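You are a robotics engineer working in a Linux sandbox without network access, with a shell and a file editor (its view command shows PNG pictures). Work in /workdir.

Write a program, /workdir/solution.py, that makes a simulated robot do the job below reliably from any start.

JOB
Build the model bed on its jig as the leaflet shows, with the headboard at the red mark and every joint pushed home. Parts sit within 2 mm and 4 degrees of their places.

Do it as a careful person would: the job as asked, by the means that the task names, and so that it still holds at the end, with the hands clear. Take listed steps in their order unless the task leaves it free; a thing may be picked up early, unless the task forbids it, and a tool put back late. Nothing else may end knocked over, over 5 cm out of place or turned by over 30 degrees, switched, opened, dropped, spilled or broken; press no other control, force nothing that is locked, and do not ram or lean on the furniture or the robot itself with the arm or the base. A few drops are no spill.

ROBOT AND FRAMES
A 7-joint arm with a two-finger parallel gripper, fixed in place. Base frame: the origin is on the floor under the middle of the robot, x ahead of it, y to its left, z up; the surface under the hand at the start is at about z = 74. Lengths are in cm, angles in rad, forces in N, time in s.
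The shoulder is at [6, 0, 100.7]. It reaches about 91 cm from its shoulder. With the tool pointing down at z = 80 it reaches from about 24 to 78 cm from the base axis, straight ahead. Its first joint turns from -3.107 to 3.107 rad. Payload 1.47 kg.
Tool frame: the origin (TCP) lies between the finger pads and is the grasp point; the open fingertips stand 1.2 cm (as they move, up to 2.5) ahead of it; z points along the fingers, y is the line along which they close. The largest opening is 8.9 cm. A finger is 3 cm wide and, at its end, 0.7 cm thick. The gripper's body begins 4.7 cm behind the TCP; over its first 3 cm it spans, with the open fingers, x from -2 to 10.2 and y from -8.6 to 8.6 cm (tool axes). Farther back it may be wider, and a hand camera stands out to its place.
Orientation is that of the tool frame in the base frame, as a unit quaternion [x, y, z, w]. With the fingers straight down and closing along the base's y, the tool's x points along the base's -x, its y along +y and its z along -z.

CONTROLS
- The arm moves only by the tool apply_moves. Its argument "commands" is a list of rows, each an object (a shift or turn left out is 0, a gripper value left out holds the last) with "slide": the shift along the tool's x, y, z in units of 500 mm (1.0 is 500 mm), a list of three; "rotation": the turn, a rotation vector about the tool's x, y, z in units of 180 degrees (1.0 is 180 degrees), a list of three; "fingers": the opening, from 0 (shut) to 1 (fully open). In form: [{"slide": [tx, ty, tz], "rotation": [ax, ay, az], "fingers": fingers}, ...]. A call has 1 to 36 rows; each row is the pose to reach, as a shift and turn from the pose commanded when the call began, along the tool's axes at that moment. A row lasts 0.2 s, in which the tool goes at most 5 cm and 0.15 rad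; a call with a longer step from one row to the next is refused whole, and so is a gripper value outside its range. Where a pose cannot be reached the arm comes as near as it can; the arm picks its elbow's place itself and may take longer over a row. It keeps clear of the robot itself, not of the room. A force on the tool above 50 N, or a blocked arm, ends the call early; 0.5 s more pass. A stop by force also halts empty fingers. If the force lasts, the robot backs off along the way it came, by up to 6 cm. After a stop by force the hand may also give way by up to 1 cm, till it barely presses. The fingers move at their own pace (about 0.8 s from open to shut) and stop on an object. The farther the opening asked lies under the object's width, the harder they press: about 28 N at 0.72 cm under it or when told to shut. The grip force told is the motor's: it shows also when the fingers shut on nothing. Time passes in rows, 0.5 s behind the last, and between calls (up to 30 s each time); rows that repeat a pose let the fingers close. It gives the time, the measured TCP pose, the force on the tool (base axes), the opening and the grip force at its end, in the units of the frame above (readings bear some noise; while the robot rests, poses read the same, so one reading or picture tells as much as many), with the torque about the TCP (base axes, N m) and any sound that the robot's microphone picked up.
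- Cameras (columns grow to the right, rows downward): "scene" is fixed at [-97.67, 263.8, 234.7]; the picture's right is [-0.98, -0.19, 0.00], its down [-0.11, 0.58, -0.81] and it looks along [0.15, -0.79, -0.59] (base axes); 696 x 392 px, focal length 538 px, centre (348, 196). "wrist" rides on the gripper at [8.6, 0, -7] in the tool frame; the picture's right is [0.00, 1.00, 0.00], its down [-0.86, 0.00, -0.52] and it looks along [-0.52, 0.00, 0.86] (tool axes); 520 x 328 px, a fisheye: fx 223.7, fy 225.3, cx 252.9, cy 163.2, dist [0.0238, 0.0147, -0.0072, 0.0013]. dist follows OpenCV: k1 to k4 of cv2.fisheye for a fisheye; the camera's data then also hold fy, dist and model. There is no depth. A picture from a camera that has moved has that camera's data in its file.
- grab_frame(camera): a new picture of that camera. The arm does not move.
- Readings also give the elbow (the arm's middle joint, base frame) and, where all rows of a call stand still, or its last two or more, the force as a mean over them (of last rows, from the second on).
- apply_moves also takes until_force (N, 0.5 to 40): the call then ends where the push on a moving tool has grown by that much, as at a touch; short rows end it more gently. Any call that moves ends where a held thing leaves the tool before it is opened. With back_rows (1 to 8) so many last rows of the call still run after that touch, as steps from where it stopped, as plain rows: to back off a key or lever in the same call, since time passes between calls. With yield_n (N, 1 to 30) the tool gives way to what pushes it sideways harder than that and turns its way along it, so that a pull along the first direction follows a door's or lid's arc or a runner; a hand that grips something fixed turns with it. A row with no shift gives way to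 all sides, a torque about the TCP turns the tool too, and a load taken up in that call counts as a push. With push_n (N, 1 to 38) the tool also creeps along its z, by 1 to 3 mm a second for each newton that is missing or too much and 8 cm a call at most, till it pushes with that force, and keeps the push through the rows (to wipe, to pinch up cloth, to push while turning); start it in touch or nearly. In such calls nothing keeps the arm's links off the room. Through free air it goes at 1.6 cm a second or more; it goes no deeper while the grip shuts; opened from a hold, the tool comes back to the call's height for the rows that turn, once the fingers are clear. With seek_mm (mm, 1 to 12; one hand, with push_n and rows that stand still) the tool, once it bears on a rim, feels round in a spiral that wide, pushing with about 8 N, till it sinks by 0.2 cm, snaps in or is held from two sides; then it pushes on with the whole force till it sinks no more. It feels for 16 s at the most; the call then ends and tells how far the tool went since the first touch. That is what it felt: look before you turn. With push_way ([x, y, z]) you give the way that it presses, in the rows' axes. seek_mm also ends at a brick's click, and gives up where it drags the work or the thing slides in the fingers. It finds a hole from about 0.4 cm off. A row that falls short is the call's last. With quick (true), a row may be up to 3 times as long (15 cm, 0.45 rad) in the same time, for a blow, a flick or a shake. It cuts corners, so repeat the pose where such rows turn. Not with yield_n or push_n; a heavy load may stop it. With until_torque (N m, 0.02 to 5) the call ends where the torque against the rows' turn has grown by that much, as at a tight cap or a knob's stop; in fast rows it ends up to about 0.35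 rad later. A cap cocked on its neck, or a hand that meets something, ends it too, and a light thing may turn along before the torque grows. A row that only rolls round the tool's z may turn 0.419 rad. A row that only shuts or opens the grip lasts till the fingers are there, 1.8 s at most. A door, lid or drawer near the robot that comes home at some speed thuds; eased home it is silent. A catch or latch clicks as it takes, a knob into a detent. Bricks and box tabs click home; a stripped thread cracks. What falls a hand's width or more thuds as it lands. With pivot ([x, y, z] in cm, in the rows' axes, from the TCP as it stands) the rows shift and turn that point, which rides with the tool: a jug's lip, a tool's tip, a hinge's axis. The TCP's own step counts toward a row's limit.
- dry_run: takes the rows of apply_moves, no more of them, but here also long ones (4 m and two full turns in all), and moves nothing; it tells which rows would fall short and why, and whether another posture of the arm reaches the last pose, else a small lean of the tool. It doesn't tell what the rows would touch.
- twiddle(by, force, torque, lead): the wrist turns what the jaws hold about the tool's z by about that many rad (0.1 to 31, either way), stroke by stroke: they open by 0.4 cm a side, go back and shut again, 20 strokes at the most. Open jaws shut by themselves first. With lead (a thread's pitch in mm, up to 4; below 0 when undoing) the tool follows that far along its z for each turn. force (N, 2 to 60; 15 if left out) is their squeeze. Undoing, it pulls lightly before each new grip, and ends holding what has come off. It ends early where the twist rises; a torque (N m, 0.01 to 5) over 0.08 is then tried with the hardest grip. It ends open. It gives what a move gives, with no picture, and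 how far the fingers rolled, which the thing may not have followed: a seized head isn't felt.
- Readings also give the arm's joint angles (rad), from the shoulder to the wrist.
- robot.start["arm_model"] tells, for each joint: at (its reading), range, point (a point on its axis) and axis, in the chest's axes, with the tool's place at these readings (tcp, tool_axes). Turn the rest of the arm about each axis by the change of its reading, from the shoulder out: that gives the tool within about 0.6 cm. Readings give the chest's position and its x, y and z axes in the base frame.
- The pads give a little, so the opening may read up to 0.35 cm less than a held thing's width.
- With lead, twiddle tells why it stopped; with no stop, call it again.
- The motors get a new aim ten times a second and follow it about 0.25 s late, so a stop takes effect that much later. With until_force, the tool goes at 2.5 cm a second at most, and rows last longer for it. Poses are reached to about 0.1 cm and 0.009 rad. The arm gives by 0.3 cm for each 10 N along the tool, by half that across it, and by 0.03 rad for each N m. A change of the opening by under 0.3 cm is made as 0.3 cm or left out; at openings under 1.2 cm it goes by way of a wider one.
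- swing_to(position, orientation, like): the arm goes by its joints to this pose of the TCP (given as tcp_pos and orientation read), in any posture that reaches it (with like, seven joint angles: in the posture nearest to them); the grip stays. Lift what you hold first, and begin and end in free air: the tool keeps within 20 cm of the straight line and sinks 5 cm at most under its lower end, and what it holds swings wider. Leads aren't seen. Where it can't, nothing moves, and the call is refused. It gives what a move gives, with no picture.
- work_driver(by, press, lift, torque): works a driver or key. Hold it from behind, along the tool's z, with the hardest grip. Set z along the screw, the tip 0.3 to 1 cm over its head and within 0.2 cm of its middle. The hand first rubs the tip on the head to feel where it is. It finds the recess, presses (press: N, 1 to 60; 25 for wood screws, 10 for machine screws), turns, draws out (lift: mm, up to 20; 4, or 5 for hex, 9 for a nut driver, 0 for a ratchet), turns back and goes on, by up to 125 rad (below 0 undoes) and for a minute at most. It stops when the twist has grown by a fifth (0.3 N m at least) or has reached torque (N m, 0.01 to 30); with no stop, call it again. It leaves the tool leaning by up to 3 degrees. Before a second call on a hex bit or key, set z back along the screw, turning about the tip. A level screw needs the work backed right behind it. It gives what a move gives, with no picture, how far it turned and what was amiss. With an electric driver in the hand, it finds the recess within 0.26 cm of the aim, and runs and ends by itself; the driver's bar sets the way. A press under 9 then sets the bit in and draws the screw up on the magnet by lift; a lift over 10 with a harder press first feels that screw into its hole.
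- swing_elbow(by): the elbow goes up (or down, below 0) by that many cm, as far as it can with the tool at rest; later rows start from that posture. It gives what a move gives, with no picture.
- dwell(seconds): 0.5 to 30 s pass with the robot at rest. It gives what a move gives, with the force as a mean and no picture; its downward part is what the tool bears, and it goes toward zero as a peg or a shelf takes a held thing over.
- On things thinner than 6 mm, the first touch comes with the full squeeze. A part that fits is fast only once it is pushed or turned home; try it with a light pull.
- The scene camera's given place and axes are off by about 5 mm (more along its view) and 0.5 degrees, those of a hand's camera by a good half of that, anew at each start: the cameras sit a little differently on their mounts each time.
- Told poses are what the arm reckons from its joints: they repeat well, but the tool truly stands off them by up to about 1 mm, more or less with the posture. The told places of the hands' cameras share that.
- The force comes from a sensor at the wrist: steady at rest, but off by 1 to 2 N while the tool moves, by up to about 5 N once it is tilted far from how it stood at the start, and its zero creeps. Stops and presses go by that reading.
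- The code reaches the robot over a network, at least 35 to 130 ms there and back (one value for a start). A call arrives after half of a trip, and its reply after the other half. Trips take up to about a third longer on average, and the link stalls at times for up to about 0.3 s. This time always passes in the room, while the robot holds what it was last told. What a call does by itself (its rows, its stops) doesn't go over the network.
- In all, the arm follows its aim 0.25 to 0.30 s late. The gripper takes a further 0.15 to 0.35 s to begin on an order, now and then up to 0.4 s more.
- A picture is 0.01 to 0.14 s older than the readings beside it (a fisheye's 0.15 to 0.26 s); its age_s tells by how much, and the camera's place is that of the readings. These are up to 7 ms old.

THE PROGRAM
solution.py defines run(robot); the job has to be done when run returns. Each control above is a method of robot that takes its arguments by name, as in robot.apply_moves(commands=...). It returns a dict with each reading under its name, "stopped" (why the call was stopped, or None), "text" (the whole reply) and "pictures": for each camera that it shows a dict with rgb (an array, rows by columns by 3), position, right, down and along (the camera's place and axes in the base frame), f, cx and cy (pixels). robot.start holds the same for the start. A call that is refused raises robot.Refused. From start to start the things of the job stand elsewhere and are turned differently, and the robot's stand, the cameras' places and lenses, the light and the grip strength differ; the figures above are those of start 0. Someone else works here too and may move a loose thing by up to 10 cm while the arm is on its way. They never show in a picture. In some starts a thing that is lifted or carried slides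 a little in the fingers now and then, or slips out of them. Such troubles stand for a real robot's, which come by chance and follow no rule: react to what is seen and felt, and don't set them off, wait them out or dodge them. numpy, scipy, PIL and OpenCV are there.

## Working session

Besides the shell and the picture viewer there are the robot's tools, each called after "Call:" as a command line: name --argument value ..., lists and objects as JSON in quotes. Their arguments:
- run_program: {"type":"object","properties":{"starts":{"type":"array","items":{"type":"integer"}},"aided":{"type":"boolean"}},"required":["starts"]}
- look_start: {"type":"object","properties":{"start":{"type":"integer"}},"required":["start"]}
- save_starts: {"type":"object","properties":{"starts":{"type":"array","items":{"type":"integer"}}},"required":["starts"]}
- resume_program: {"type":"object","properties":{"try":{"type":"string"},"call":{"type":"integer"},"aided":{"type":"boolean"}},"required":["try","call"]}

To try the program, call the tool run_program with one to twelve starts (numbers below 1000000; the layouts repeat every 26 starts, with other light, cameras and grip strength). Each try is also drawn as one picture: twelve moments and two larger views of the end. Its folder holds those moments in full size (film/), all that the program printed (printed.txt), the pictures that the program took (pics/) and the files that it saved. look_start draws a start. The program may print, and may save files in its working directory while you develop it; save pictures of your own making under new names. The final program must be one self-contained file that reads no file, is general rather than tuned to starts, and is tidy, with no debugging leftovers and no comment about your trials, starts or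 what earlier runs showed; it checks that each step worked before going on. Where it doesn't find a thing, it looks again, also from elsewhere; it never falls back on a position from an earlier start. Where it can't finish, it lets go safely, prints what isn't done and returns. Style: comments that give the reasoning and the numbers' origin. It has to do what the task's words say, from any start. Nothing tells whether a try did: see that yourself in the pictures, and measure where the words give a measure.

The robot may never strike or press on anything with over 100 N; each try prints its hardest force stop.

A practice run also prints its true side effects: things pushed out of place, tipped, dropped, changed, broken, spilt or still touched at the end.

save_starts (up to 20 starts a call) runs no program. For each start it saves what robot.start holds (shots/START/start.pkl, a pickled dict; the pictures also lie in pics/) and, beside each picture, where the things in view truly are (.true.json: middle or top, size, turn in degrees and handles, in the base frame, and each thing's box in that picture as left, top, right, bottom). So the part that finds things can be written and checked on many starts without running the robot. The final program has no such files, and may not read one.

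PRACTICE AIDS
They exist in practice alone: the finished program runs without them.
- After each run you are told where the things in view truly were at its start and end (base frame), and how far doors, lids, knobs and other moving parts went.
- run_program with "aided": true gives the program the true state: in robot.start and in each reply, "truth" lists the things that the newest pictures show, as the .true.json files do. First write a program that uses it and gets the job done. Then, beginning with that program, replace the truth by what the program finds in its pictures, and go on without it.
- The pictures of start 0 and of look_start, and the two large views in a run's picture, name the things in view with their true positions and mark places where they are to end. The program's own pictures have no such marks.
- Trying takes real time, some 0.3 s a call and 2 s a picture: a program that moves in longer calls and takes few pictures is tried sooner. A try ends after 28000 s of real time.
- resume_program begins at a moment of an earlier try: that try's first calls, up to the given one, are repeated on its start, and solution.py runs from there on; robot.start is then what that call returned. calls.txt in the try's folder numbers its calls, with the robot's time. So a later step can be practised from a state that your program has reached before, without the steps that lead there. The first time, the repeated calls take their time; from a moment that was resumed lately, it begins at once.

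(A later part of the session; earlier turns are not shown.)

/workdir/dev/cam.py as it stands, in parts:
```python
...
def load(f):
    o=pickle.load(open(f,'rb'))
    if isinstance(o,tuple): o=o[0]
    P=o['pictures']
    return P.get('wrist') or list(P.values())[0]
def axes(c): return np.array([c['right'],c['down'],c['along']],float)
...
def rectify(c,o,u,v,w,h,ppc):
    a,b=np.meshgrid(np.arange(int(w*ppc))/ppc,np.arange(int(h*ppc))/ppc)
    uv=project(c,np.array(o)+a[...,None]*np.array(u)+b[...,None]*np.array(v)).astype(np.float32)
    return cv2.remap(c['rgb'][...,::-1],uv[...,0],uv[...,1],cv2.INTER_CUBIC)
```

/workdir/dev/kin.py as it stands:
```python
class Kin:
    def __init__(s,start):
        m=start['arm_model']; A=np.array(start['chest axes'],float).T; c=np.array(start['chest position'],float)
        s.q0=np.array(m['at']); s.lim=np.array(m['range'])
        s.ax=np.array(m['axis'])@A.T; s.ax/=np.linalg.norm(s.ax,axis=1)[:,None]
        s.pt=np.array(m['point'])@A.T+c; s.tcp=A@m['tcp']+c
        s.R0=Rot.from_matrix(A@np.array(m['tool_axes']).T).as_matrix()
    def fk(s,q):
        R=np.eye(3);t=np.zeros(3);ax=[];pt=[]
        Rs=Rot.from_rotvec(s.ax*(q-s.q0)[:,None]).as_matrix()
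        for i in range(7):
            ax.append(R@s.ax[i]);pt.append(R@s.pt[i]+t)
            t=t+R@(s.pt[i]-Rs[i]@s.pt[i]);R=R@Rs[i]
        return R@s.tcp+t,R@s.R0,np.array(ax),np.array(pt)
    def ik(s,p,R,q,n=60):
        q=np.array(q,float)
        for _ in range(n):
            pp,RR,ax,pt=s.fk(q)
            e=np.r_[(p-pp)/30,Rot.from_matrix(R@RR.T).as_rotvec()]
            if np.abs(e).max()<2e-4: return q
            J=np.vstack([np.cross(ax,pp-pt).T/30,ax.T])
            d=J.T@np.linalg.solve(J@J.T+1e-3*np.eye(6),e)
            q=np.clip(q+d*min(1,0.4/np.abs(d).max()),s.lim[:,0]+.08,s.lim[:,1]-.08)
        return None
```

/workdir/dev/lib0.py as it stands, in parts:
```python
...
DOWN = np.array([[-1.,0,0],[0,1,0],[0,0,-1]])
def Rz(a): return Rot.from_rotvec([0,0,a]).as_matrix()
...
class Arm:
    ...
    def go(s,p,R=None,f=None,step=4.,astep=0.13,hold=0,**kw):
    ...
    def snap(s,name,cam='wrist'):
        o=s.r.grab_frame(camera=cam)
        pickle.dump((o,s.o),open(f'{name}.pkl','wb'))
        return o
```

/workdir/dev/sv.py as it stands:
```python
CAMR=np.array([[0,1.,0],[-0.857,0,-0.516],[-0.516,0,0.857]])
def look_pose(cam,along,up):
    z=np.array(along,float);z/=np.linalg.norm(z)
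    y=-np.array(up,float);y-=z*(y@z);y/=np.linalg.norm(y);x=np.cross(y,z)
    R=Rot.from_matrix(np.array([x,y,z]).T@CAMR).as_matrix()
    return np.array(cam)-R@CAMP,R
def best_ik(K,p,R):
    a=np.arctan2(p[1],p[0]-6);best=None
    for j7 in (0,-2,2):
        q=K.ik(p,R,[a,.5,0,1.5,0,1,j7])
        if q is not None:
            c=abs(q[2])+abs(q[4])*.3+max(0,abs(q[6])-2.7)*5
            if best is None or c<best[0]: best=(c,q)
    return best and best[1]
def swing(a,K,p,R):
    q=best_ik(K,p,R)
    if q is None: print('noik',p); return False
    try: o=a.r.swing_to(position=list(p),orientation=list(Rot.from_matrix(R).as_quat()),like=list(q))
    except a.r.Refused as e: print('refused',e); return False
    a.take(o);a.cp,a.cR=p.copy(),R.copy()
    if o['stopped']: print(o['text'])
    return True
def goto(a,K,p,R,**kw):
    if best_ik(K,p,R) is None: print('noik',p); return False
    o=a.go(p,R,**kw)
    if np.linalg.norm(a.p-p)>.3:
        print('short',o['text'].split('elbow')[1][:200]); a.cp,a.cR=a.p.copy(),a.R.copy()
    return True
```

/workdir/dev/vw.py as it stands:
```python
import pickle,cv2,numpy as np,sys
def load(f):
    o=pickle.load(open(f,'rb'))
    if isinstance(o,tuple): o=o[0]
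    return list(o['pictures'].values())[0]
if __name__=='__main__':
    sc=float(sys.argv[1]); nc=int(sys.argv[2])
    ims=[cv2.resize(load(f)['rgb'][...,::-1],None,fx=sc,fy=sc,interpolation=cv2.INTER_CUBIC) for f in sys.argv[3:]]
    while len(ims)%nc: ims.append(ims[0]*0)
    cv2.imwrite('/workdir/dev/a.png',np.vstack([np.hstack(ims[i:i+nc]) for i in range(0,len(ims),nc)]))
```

View /workdir/dev/a.png

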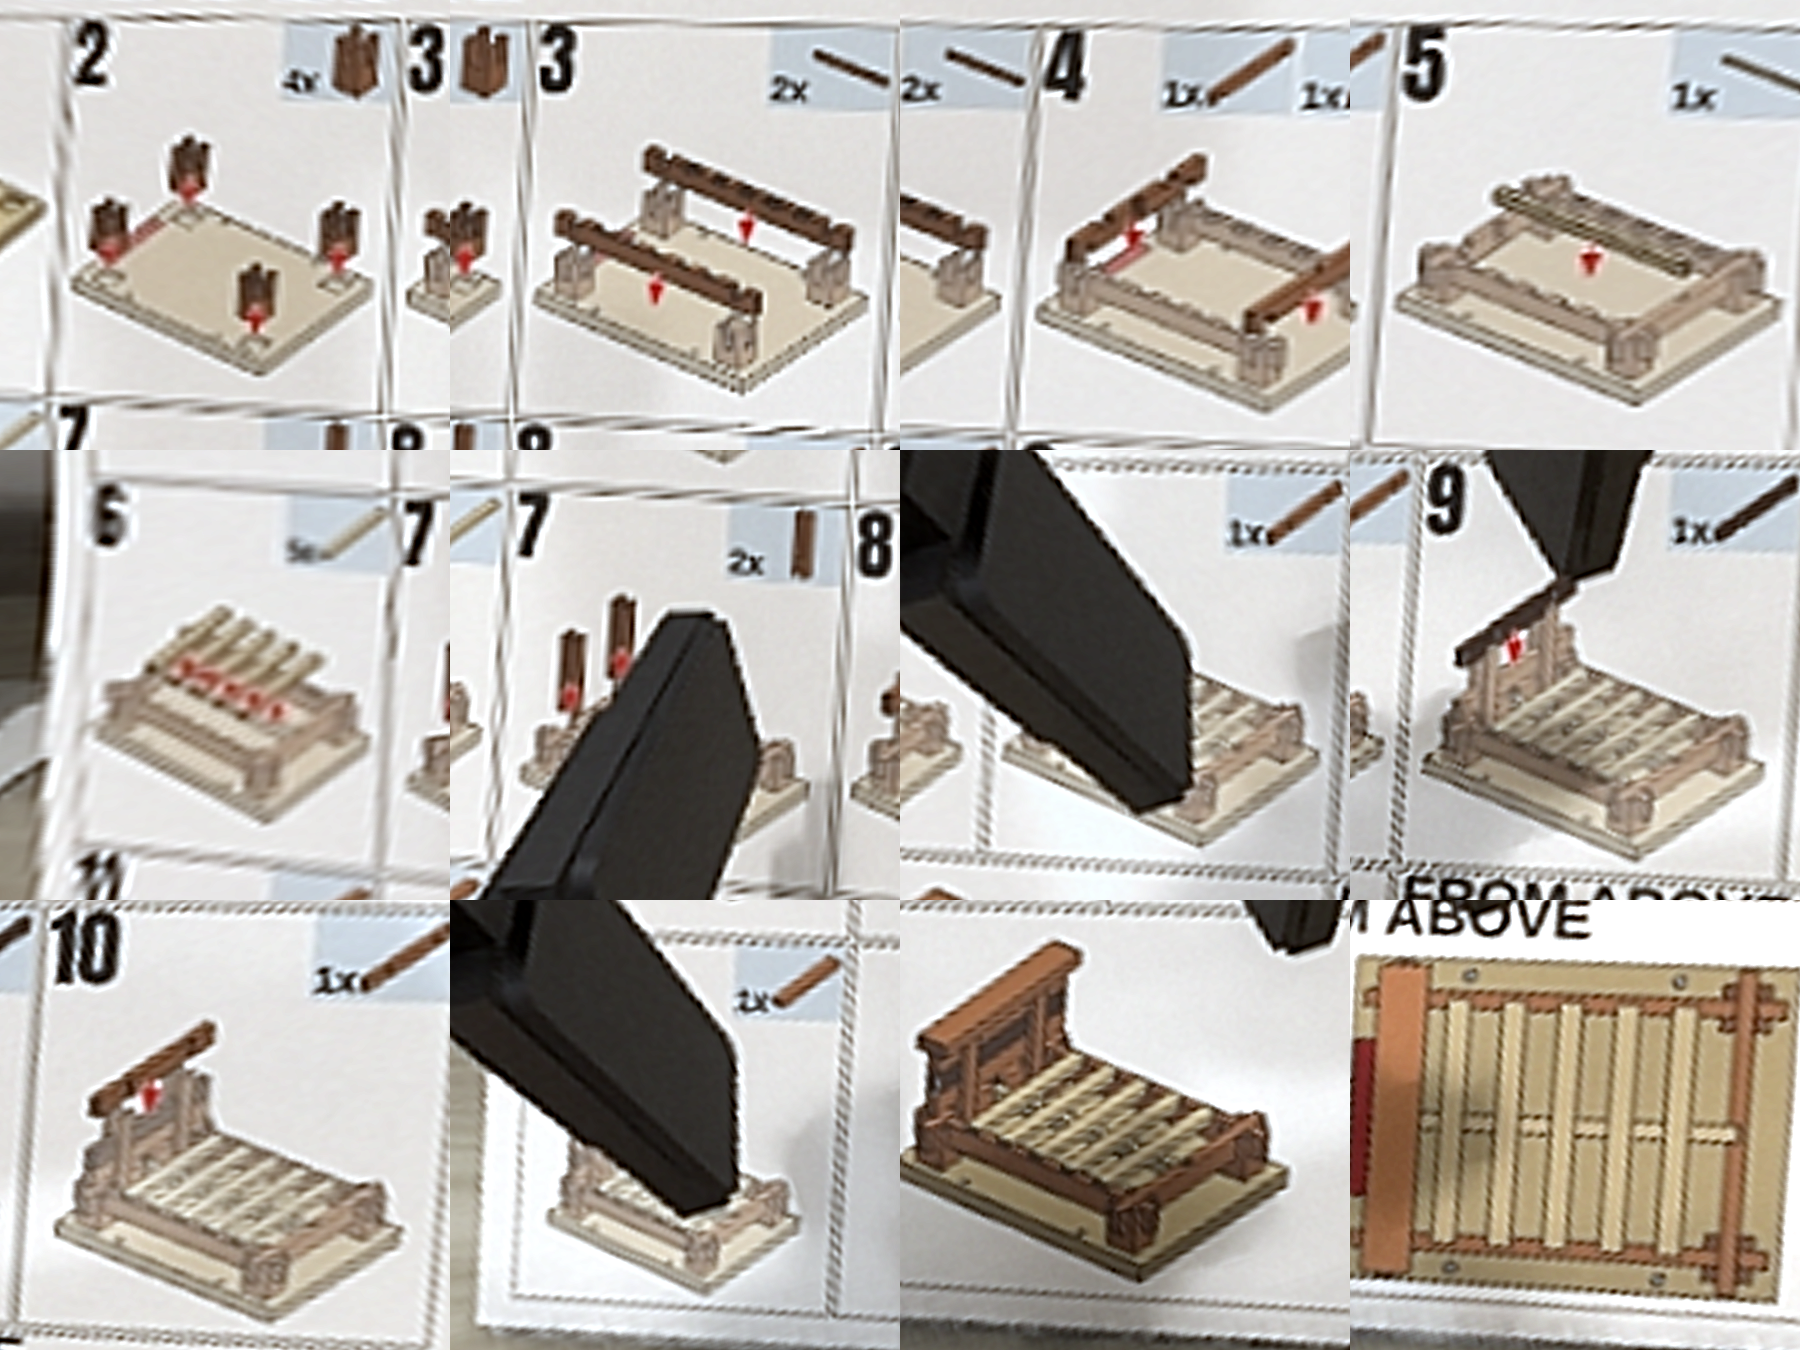

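View /workdir/dev/b.png

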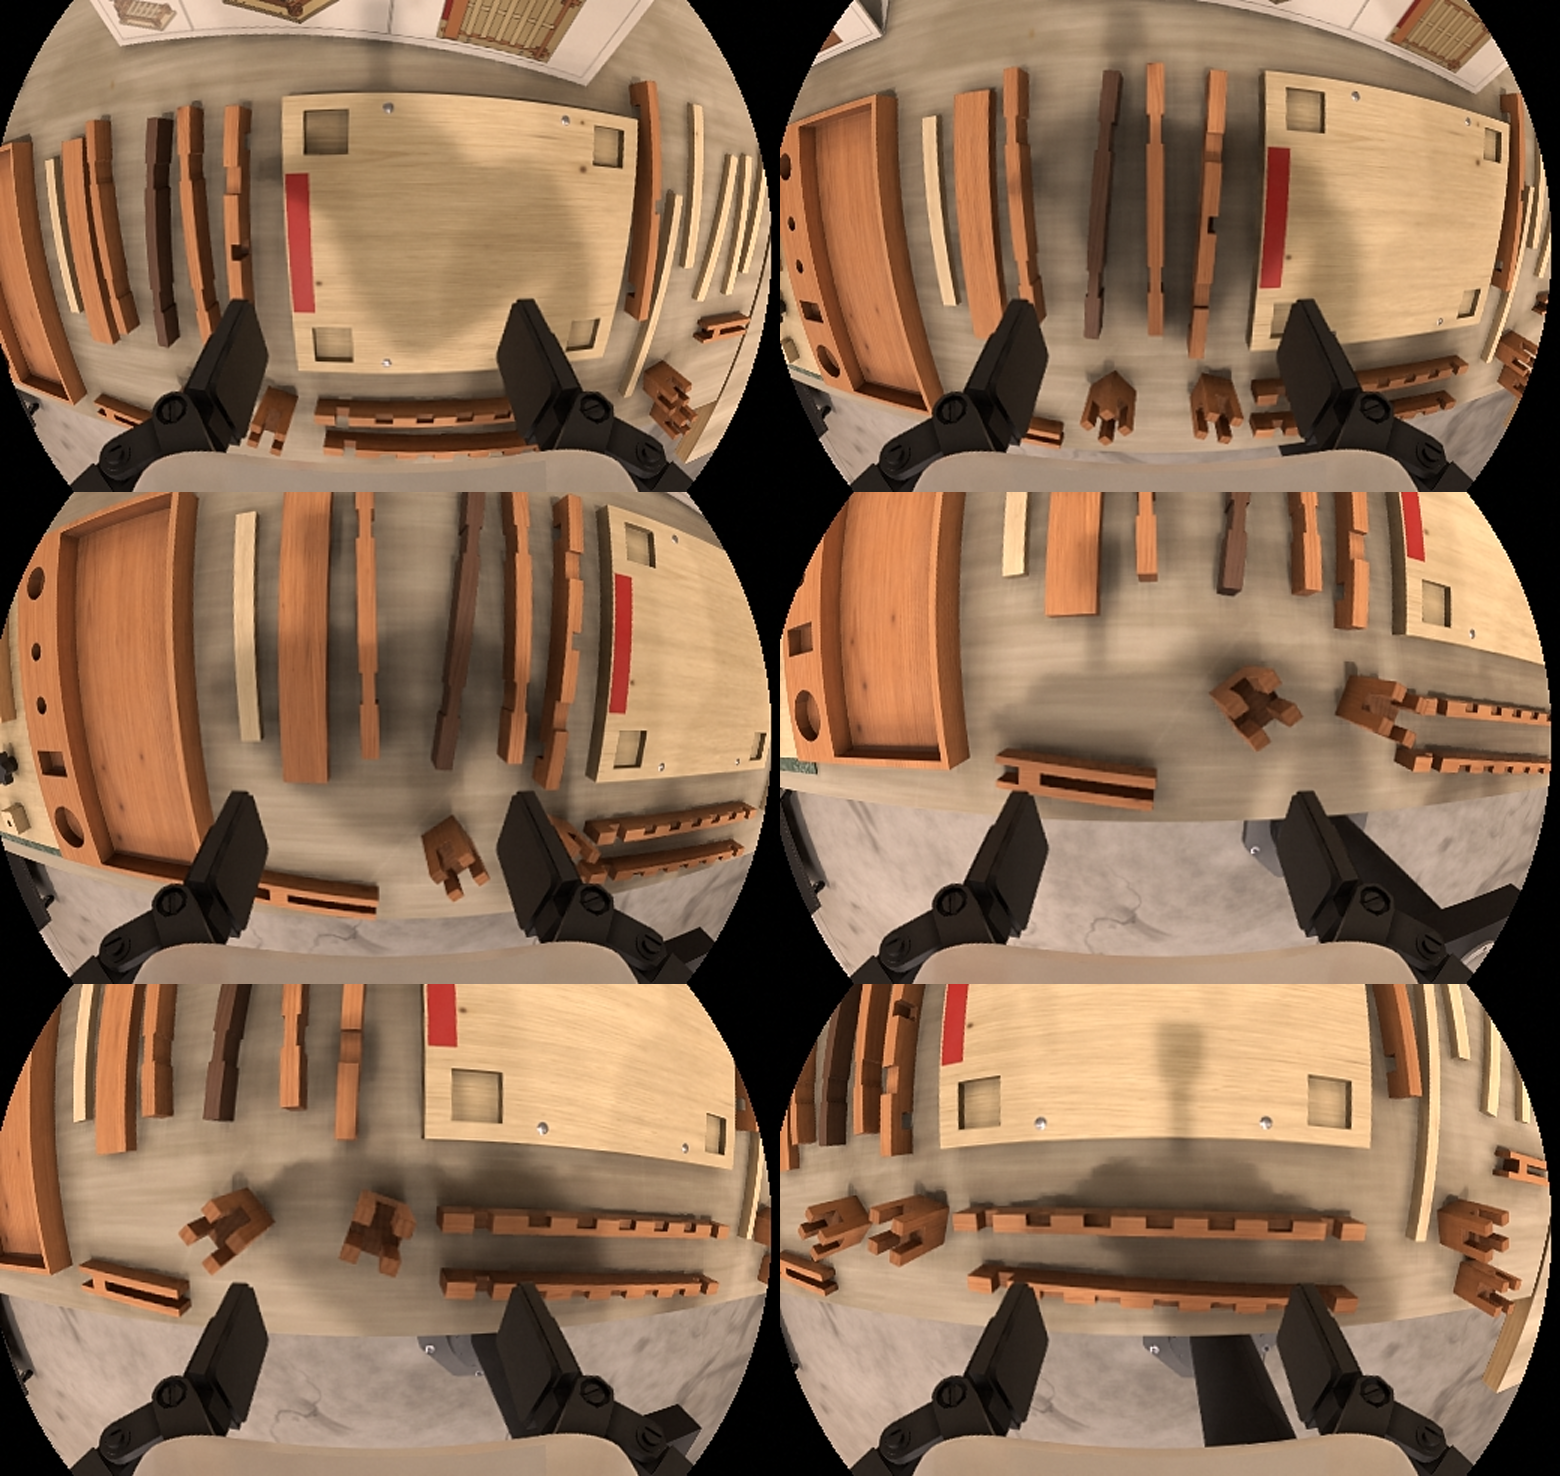

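```bash
cd /workdir
cat dev/lib0.py dev/kin.py dev/sv.py > solution.py; cat >> solution.py <<'E'
def run(robot):
    a=Arm(robot);K=Kin(robot.start)
    a.go(a.p+[0,0,5],f=1)
    swing(a,K,np.array([50,10,100.]),Rz(np.pi)@DOWN)
    cnt={}
    def view(name,T,deg,d,z):
        psi=np.radians(deg);R=Rz(np.pi+psi)@DOWN
        p=np.array([T[0],T[1],z])+Rz(psi)@[d-8.6,0,0]
        if best_ik(K,p,R) is None: print('skip',name,deg); return
        cur=np.arctan2(a.cR[1,0],a.cR[0,0])
        if abs(cur-psi)>2.5: a.go(a.cp+[0,0,3],Rz(np.pi+(cur+psi)/2)@DOWN)
        if np.linalg.norm(p-a.cp)>12 and min(z,a.cp[2])<84:
            a.go([a.cp[0],a.cp[1],max(a.cp[2],85)]);a.go([p[0],p[1],max(z,85)],R)
        if goto(a,K,p,R,hold=1):
            k=cnt[name]=cnt.get(name,-1)+1; a.snap(f'{name}{k:02d}')
    for deg in (-130,-90,-45,0,45,90,130): view('J',(63,17),deg,6,92)
    for T in ((55,6),(55,29),(72,29),(72,6)):
        for deg in (90,-90): view('J',T,deg,4,83.5)
    for deg in (-150,-70,20,110): view('G',(47.2,-8.5),deg,6,84)
    for y in (7,17,27): view('S',(45,y),0,7,82)
    for y in (27,17,7): view('S',(45,y),130 if y<10 else -140,7,82)
    for x in (61,68,74): view('F',(x,.5),90,9,80.5)
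    for x in (72,62): view('F',(x,.5),-90,7,80.5)
    for x in (56,63,70): view('H',(x,36.5),-90,9,80.5)
    for x in (66,56): view('H',(x,38),90,4,82)
    for x in (55,62): view('B',(x,47),-90,4,82)
    for x in (55,60): view('B',(x,50),0,4,82)
    view('B',(52,55),-60,4,82); view('B',(52,50),90,10,83)
    for deg in (90,0,-90): view('O',(52.8,-19.9),deg,7,83)
    a.go(a.cp+[0,0,8],Rz(np.pi)@DOWN)
    a.go([60,17,95])
    for k,f in enumerate((1,.7,.45,.25,0)):
        a.go(a.cp,f=f,hold=4); print(a.o['grip_width'],a.o['finger_force']); a.snap(f'W{k:02d}')
E
```

```text
(no output)
```

Call:
run_program --starts '[0]'

```text
start 0: the program ran to its end; ended at 183 s after 125 calls; force stops 0; side effects: none; picture: runs/005_start0/film.png
truly, at the start (base frame, cm): model leg middle [47.2, 35.2, 76.8], turned -20.0 degrees; model leg middle [47.3, 44.5, 76.8], turned -52.0 degrees; model leg middle [41.8, -12.8, 76.8], turned 90.0 degrees; model leg middle [47.2, -8.5, 76.8], turned 21.0 degrees; long side rail middle [42.2, 16.6, 75.3], turned 86.0 degrees; long side rail middle [47.2, 17.1, 75.3], turned -91.0 degrees; foot rail middle [67.6, 0.5, 75.3], turned -174.0 degrees; notched head rail middle [63.5, 36.5, 75.3], turned 177.0 degrees; centre beam middle [57.3, -3.9, 74.7], turned -1.0 degrees; model slat middle [69.8, -7.7, 74.5], turned 4.0 degrees; model slat middle [65.6, -13.5, 74.5], turned -9.0 degrees; model slat middle [66.0, -18.5, 74.5], turned 1.0 degrees; model slat middle [68.6, -22.7, 74.5], turned -6.0 degrees; model slat middle [64.3, 59.9, 74.5], turned 1.0 degrees; forked post middle [41.8, 55.9, 75.0], turned -7.0 degrees; forked post middle [52.8, -19.9, 75.0], turned -1.0 degrees
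truly, at the end (base frame, cm): model leg middle [47.2, 35.2, 76.8], turned -20.0 degrees; model leg middle [47.3, 44.5, 76.8], turned -52.0 degrees; model leg middle [41.8, -12.8, 76.8], turned 90.0 degrees; model leg middle [47.2, -8.5, 76.8], turned 21.0 degrees; long side rail middle [42.2, 16.6, 75.3], turned 86.0 degrees; long side rail middle [47.2, 17.1, 75.3], turned -91.0 degrees; foot rail middle [67.6, 0.5, 75.3], turned -174.0 degrees; notched head rail middle [63.5, 36.5, 75.3], turned 177.0 degrees; centre beam middle [57.3, -3.9, 74.7], turned -1.0 degrees; model slat middle [69.8, -7.7, 74.5], turned 4.0 degrees; model slat middle [65.6, -13.5, 74.5], turned -9.0 degrees; model slat middle [66.0, -18.5, 74.5], turned 1.0 degrees; model slat middle [68.6, -22.7, 74.5], turned -6.0 degrees; model slat middle [64.3, 59.9, 74.5], turned 1.0 degrees; forked post middle [41.8, 55.9, 75.0], turned -7.0 degrees; forked post middle [52.8, -19.9, 75.0], turned -1.0 degrees
skip J -90
skip H -90
skip B -90
skip B -60
8.88 0.1
6.2 0.1
4.0 0.1
2.2 0.0
0.0 22.5
```

```bash
cd /workdir; ls runs/005_start0/*.pkl | xargs -n1 basename | tr '\n' ' '; cd runs/005_start0; python3 ../../dev/vw.py 1.25 3 G00.pkl G02.pkl S00.pkl S01.pkl S04.pkl F00.pkl F01.pkl F03.pkl H00.pkl H01.pkl H02.pkl H03.pkl
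```

```text
B00.pkl B01.pkl B02.pkl B03.pkl F00.pkl F01.pkl F02.pkl F03.pkl F04.pkl G00.pkl G01.pkl G02.pkl G03.pkl H00.pkl H01.pkl H02.pkl H03.pkl J00.pkl J01.pkl J02.pkl J03.pkl J04.pkl J05.pkl J06.pkl J07.pkl J08.pkl J09.pkl J10.pkl J11.pkl J12.pkl J13.pkl O00.pkl O01.pkl O02.pkl S00.pkl S01.pkl S02.pkl S03.pkl S04.pkl S05.pkl W00.pkl W01.pkl W02.pkl W03.pkl W04.pkl 
```

View /workdir/dev/a.png

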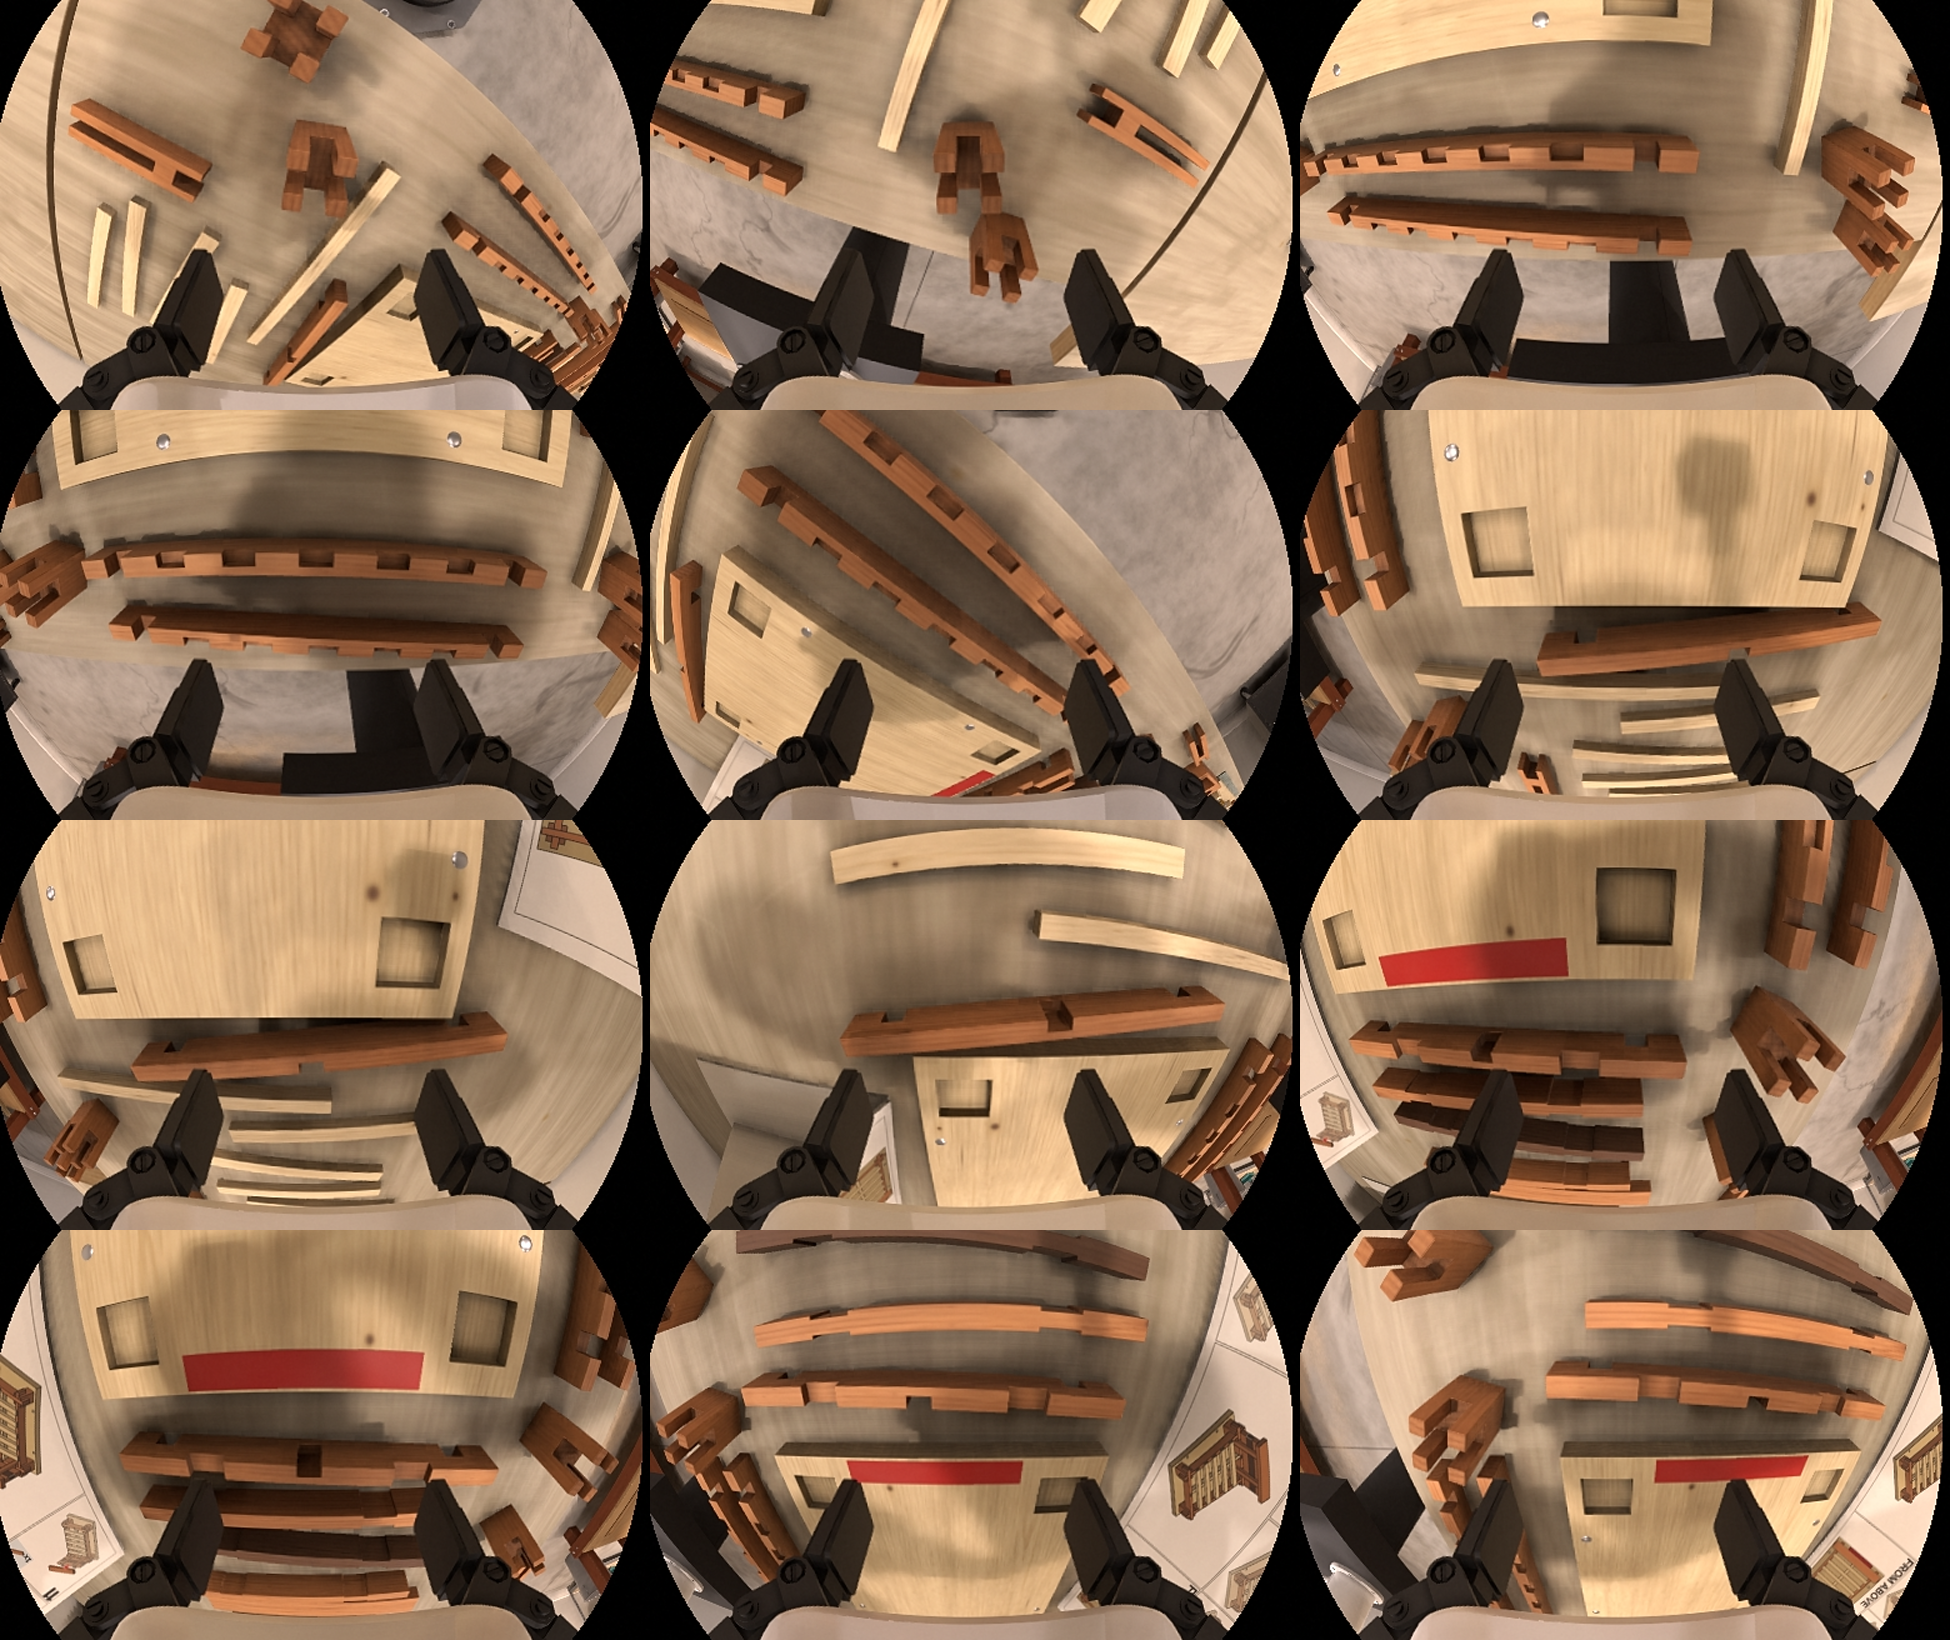

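```bash
cd /workdir; cat > dev/t.py <<'E'
import sys; sys.path.insert(0,'dev')
from cam import *
def L(n): return load(f'runs/005_start0/{n}.pkl')
def tile(n,c,yaw,z,w,h,ppc=45):
    a=np.radians(yaw);u=np.array([np.cos(a),np.sin(a),0]);v=np.array([np.sin(a),-np.cos(a),0])
    im=rectify(L(n),np.array([*c,z])-u*w/2-v*h/2,u,v,w,h,ppc)
    im=np.clip(255*(im/255.)**.7,0,255).astype(np.uint8)
    for k in range(-int(w/2),int(w/2)+1):
        x=int((k+w/2)*ppc); cv2.line(im,(x,0),(x,10),(255,0,0),1); cv2.putText(im,str(k),(x+2,20),0,.4,(255,0,0))
    for k in range(-int(h/2),int(h/2)+1):
        y=int((k+h/2)*ppc); cv2.line(im,(0,y),(10,y),(255,0,0),1)
    return im
rows=[tile('S01',(47.2,17.1),89,76.6,32,3.4),tile('F03',(67.6,.5),6,76.6,32,3.4),tile('H02',(63.5,36.5),-3,76.6,32,3.4),tile('H02',(64,41),-3,76.6,32,3.6),tile('B01',(63,49),0,76.6,32,14),
 np.hstack([tile('O01',(52.8,-19.9),89,76,16,6),tile('G00',(47.2,-8.5),21,79.6,8,6),tile('J07',(55.3,6),0,75.2,8,6)])]
cv2.imwrite('dev/a.png',np.vstack(rows))
E
python3 dev/t.py
```

```text
(no output)
```

View /workdir/dev/a.png

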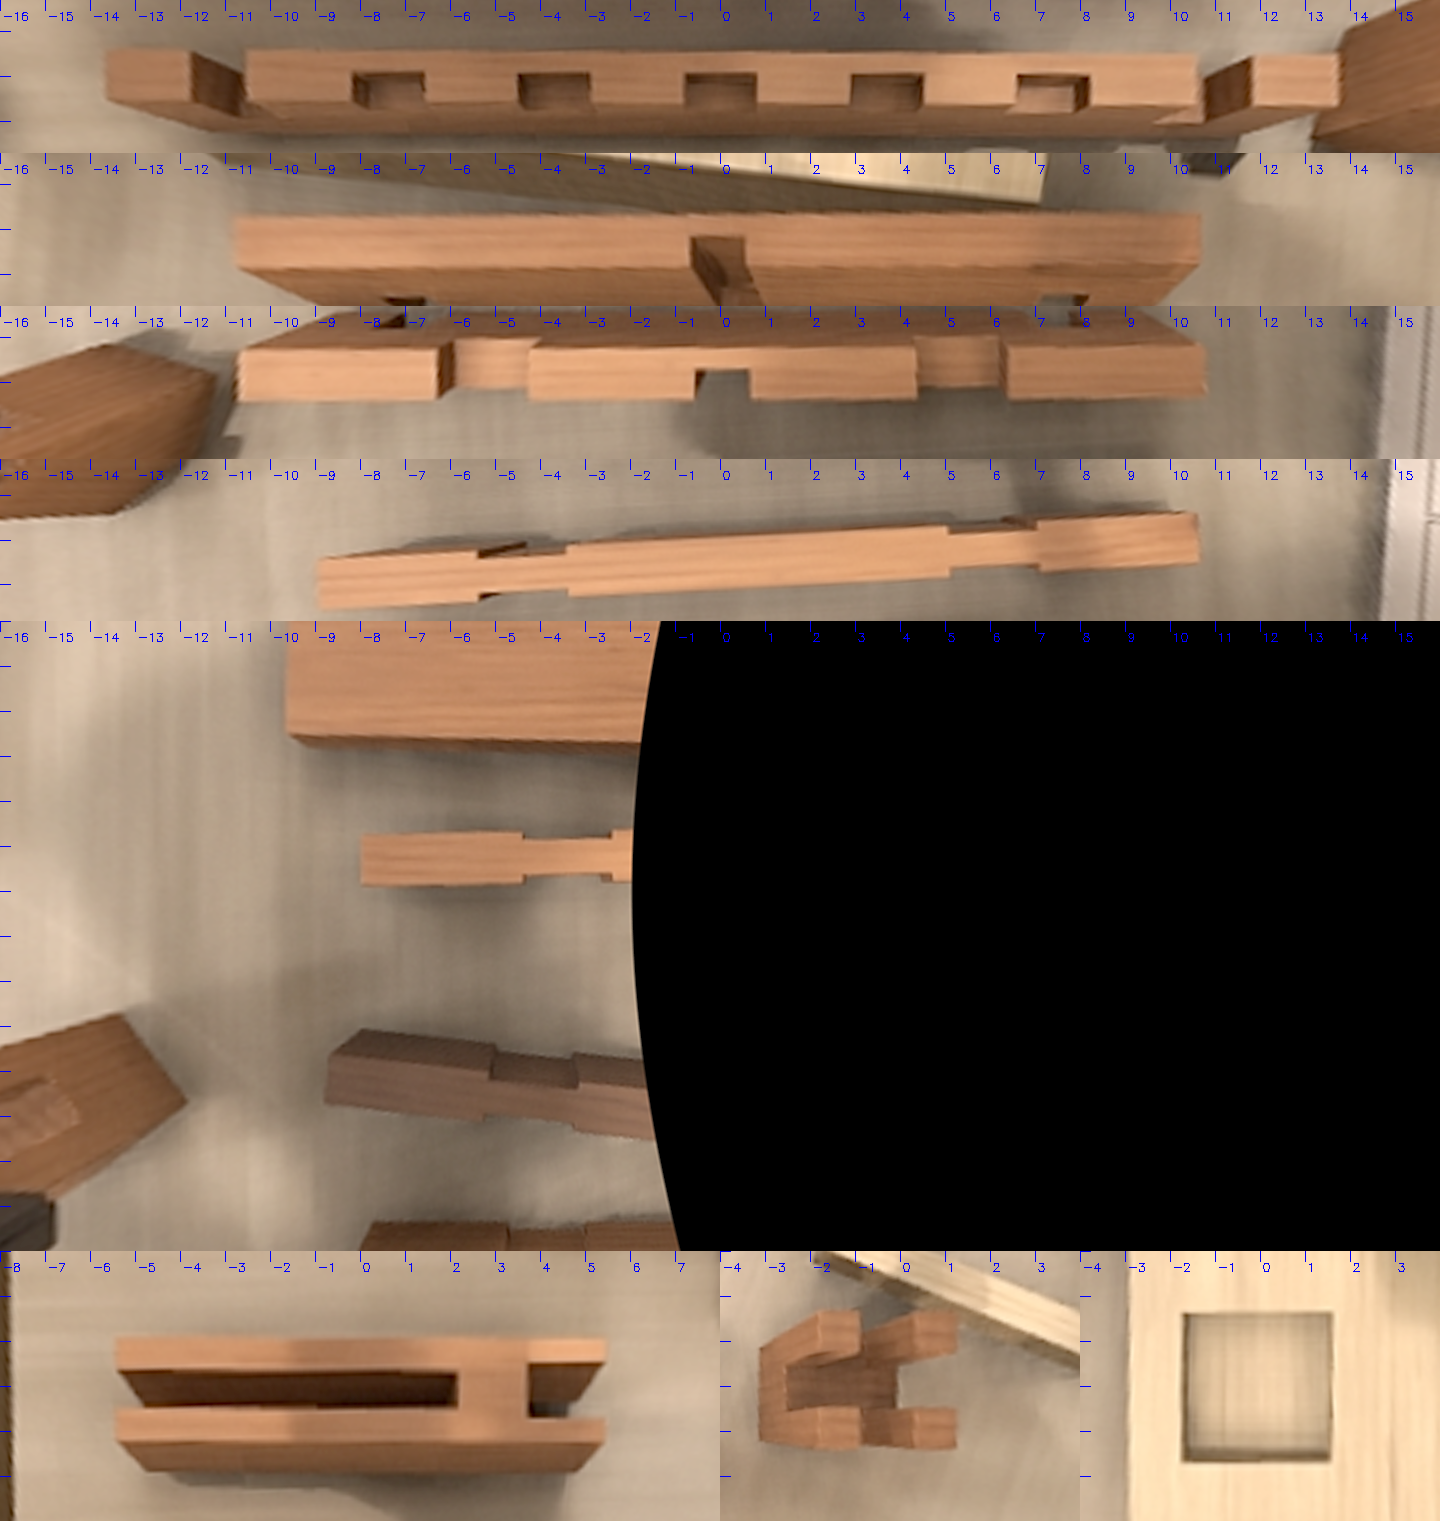

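```bash
cd /workdir; cat > dev/t.py <<'E'
import sys; sys.path.insert(0,'dev')
from cam import *
from scipy.spatial.transform import Rotation as Rot
np.set_printoptions(precision=3,suppress=True,linewidth=150)
tiles=[]
for s in range(20):
    d=pickle.load(open(f'shots/{s}/start.pkl','rb'));c=d['pictures']['wrist']
    R=np.array(d['arm_model']['tool_axes']).T
    if s<8: print(s,R.T@(c['position']-d['tcp_pos']),np.degrees(Rot.from_matrix(R.T@axes(c).T).as_euler('zyx')),c['fy'],c['cy'],c['dist'],d['pictures']['scene']['position'],d['pictures']['scene']['f'])
    tiles.append(cv2.resize(c['rgb'][...,::-1],None,fx=.75,fy=.75,interpolation=cv2.INTER_AREA))
cv2.imwrite('dev/a.png',np.vstack([np.hstack(tiles[i:i+5]) for i in range(0,20,5)]))
E
python3 dev/t.py
```

```text
0 [ 8.719  0.042 -6.861] [ 90.006 -31.076  -0.013] 225.3 163.2 [ 0.024  0.015 -0.007  0.001] [-97.67 263.8  234.7 ] 538.5
1 [ 8.691  0.125 -6.881] [ 89.871 -31.185  -0.02 ] 225.3 163.2 [ 0.024  0.015 -0.007  0.001] [-57.86 177.68 230.88] 362.7
2 [ 8.733 -0.004 -6.889] [ 89.988 -31.128   0.058] 225.3 163.2 [ 0.024  0.015 -0.007  0.001] [-85.94 224.21 218.  ] 472.9
3 [ 8.559  0.067 -6.852] [ 89.916 -31.153   0.027] 225.3 163.2 [ 0.024  0.015 -0.007  0.001] [-84.09 192.38 216.49] 393.0
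4 [ 8.559  0.113 -6.882] [ 89.961 -31.099  -0.004] 225.3 163.2 [ 0.024  0.015 -0.007  0.001] [ -8.5  185.52 221.01] 348.4
5 [ 8.663  0.138 -6.856] [ 90.013 -31.079   0.022] 225.3 163.2 [ 0.024  0.015 -0.007  0.001] [  3.93 168.48 225.13] 350.0
6 [ 8.673  0.079 -6.867] [ 90.052 -31.061   0.047] 225.3 163.2 [ 0.024  0.015 -0.007  0.001] [-93.62 245.39 206.85] 468.8
7 [ 8.504 -0.096 -6.822] [ 89.961 -31.164   0.02 ] 225.3 163.2 [ 0.024  0.015 -0.007  0.001] [  -6.41 -115.3   186.58] 398.9
```

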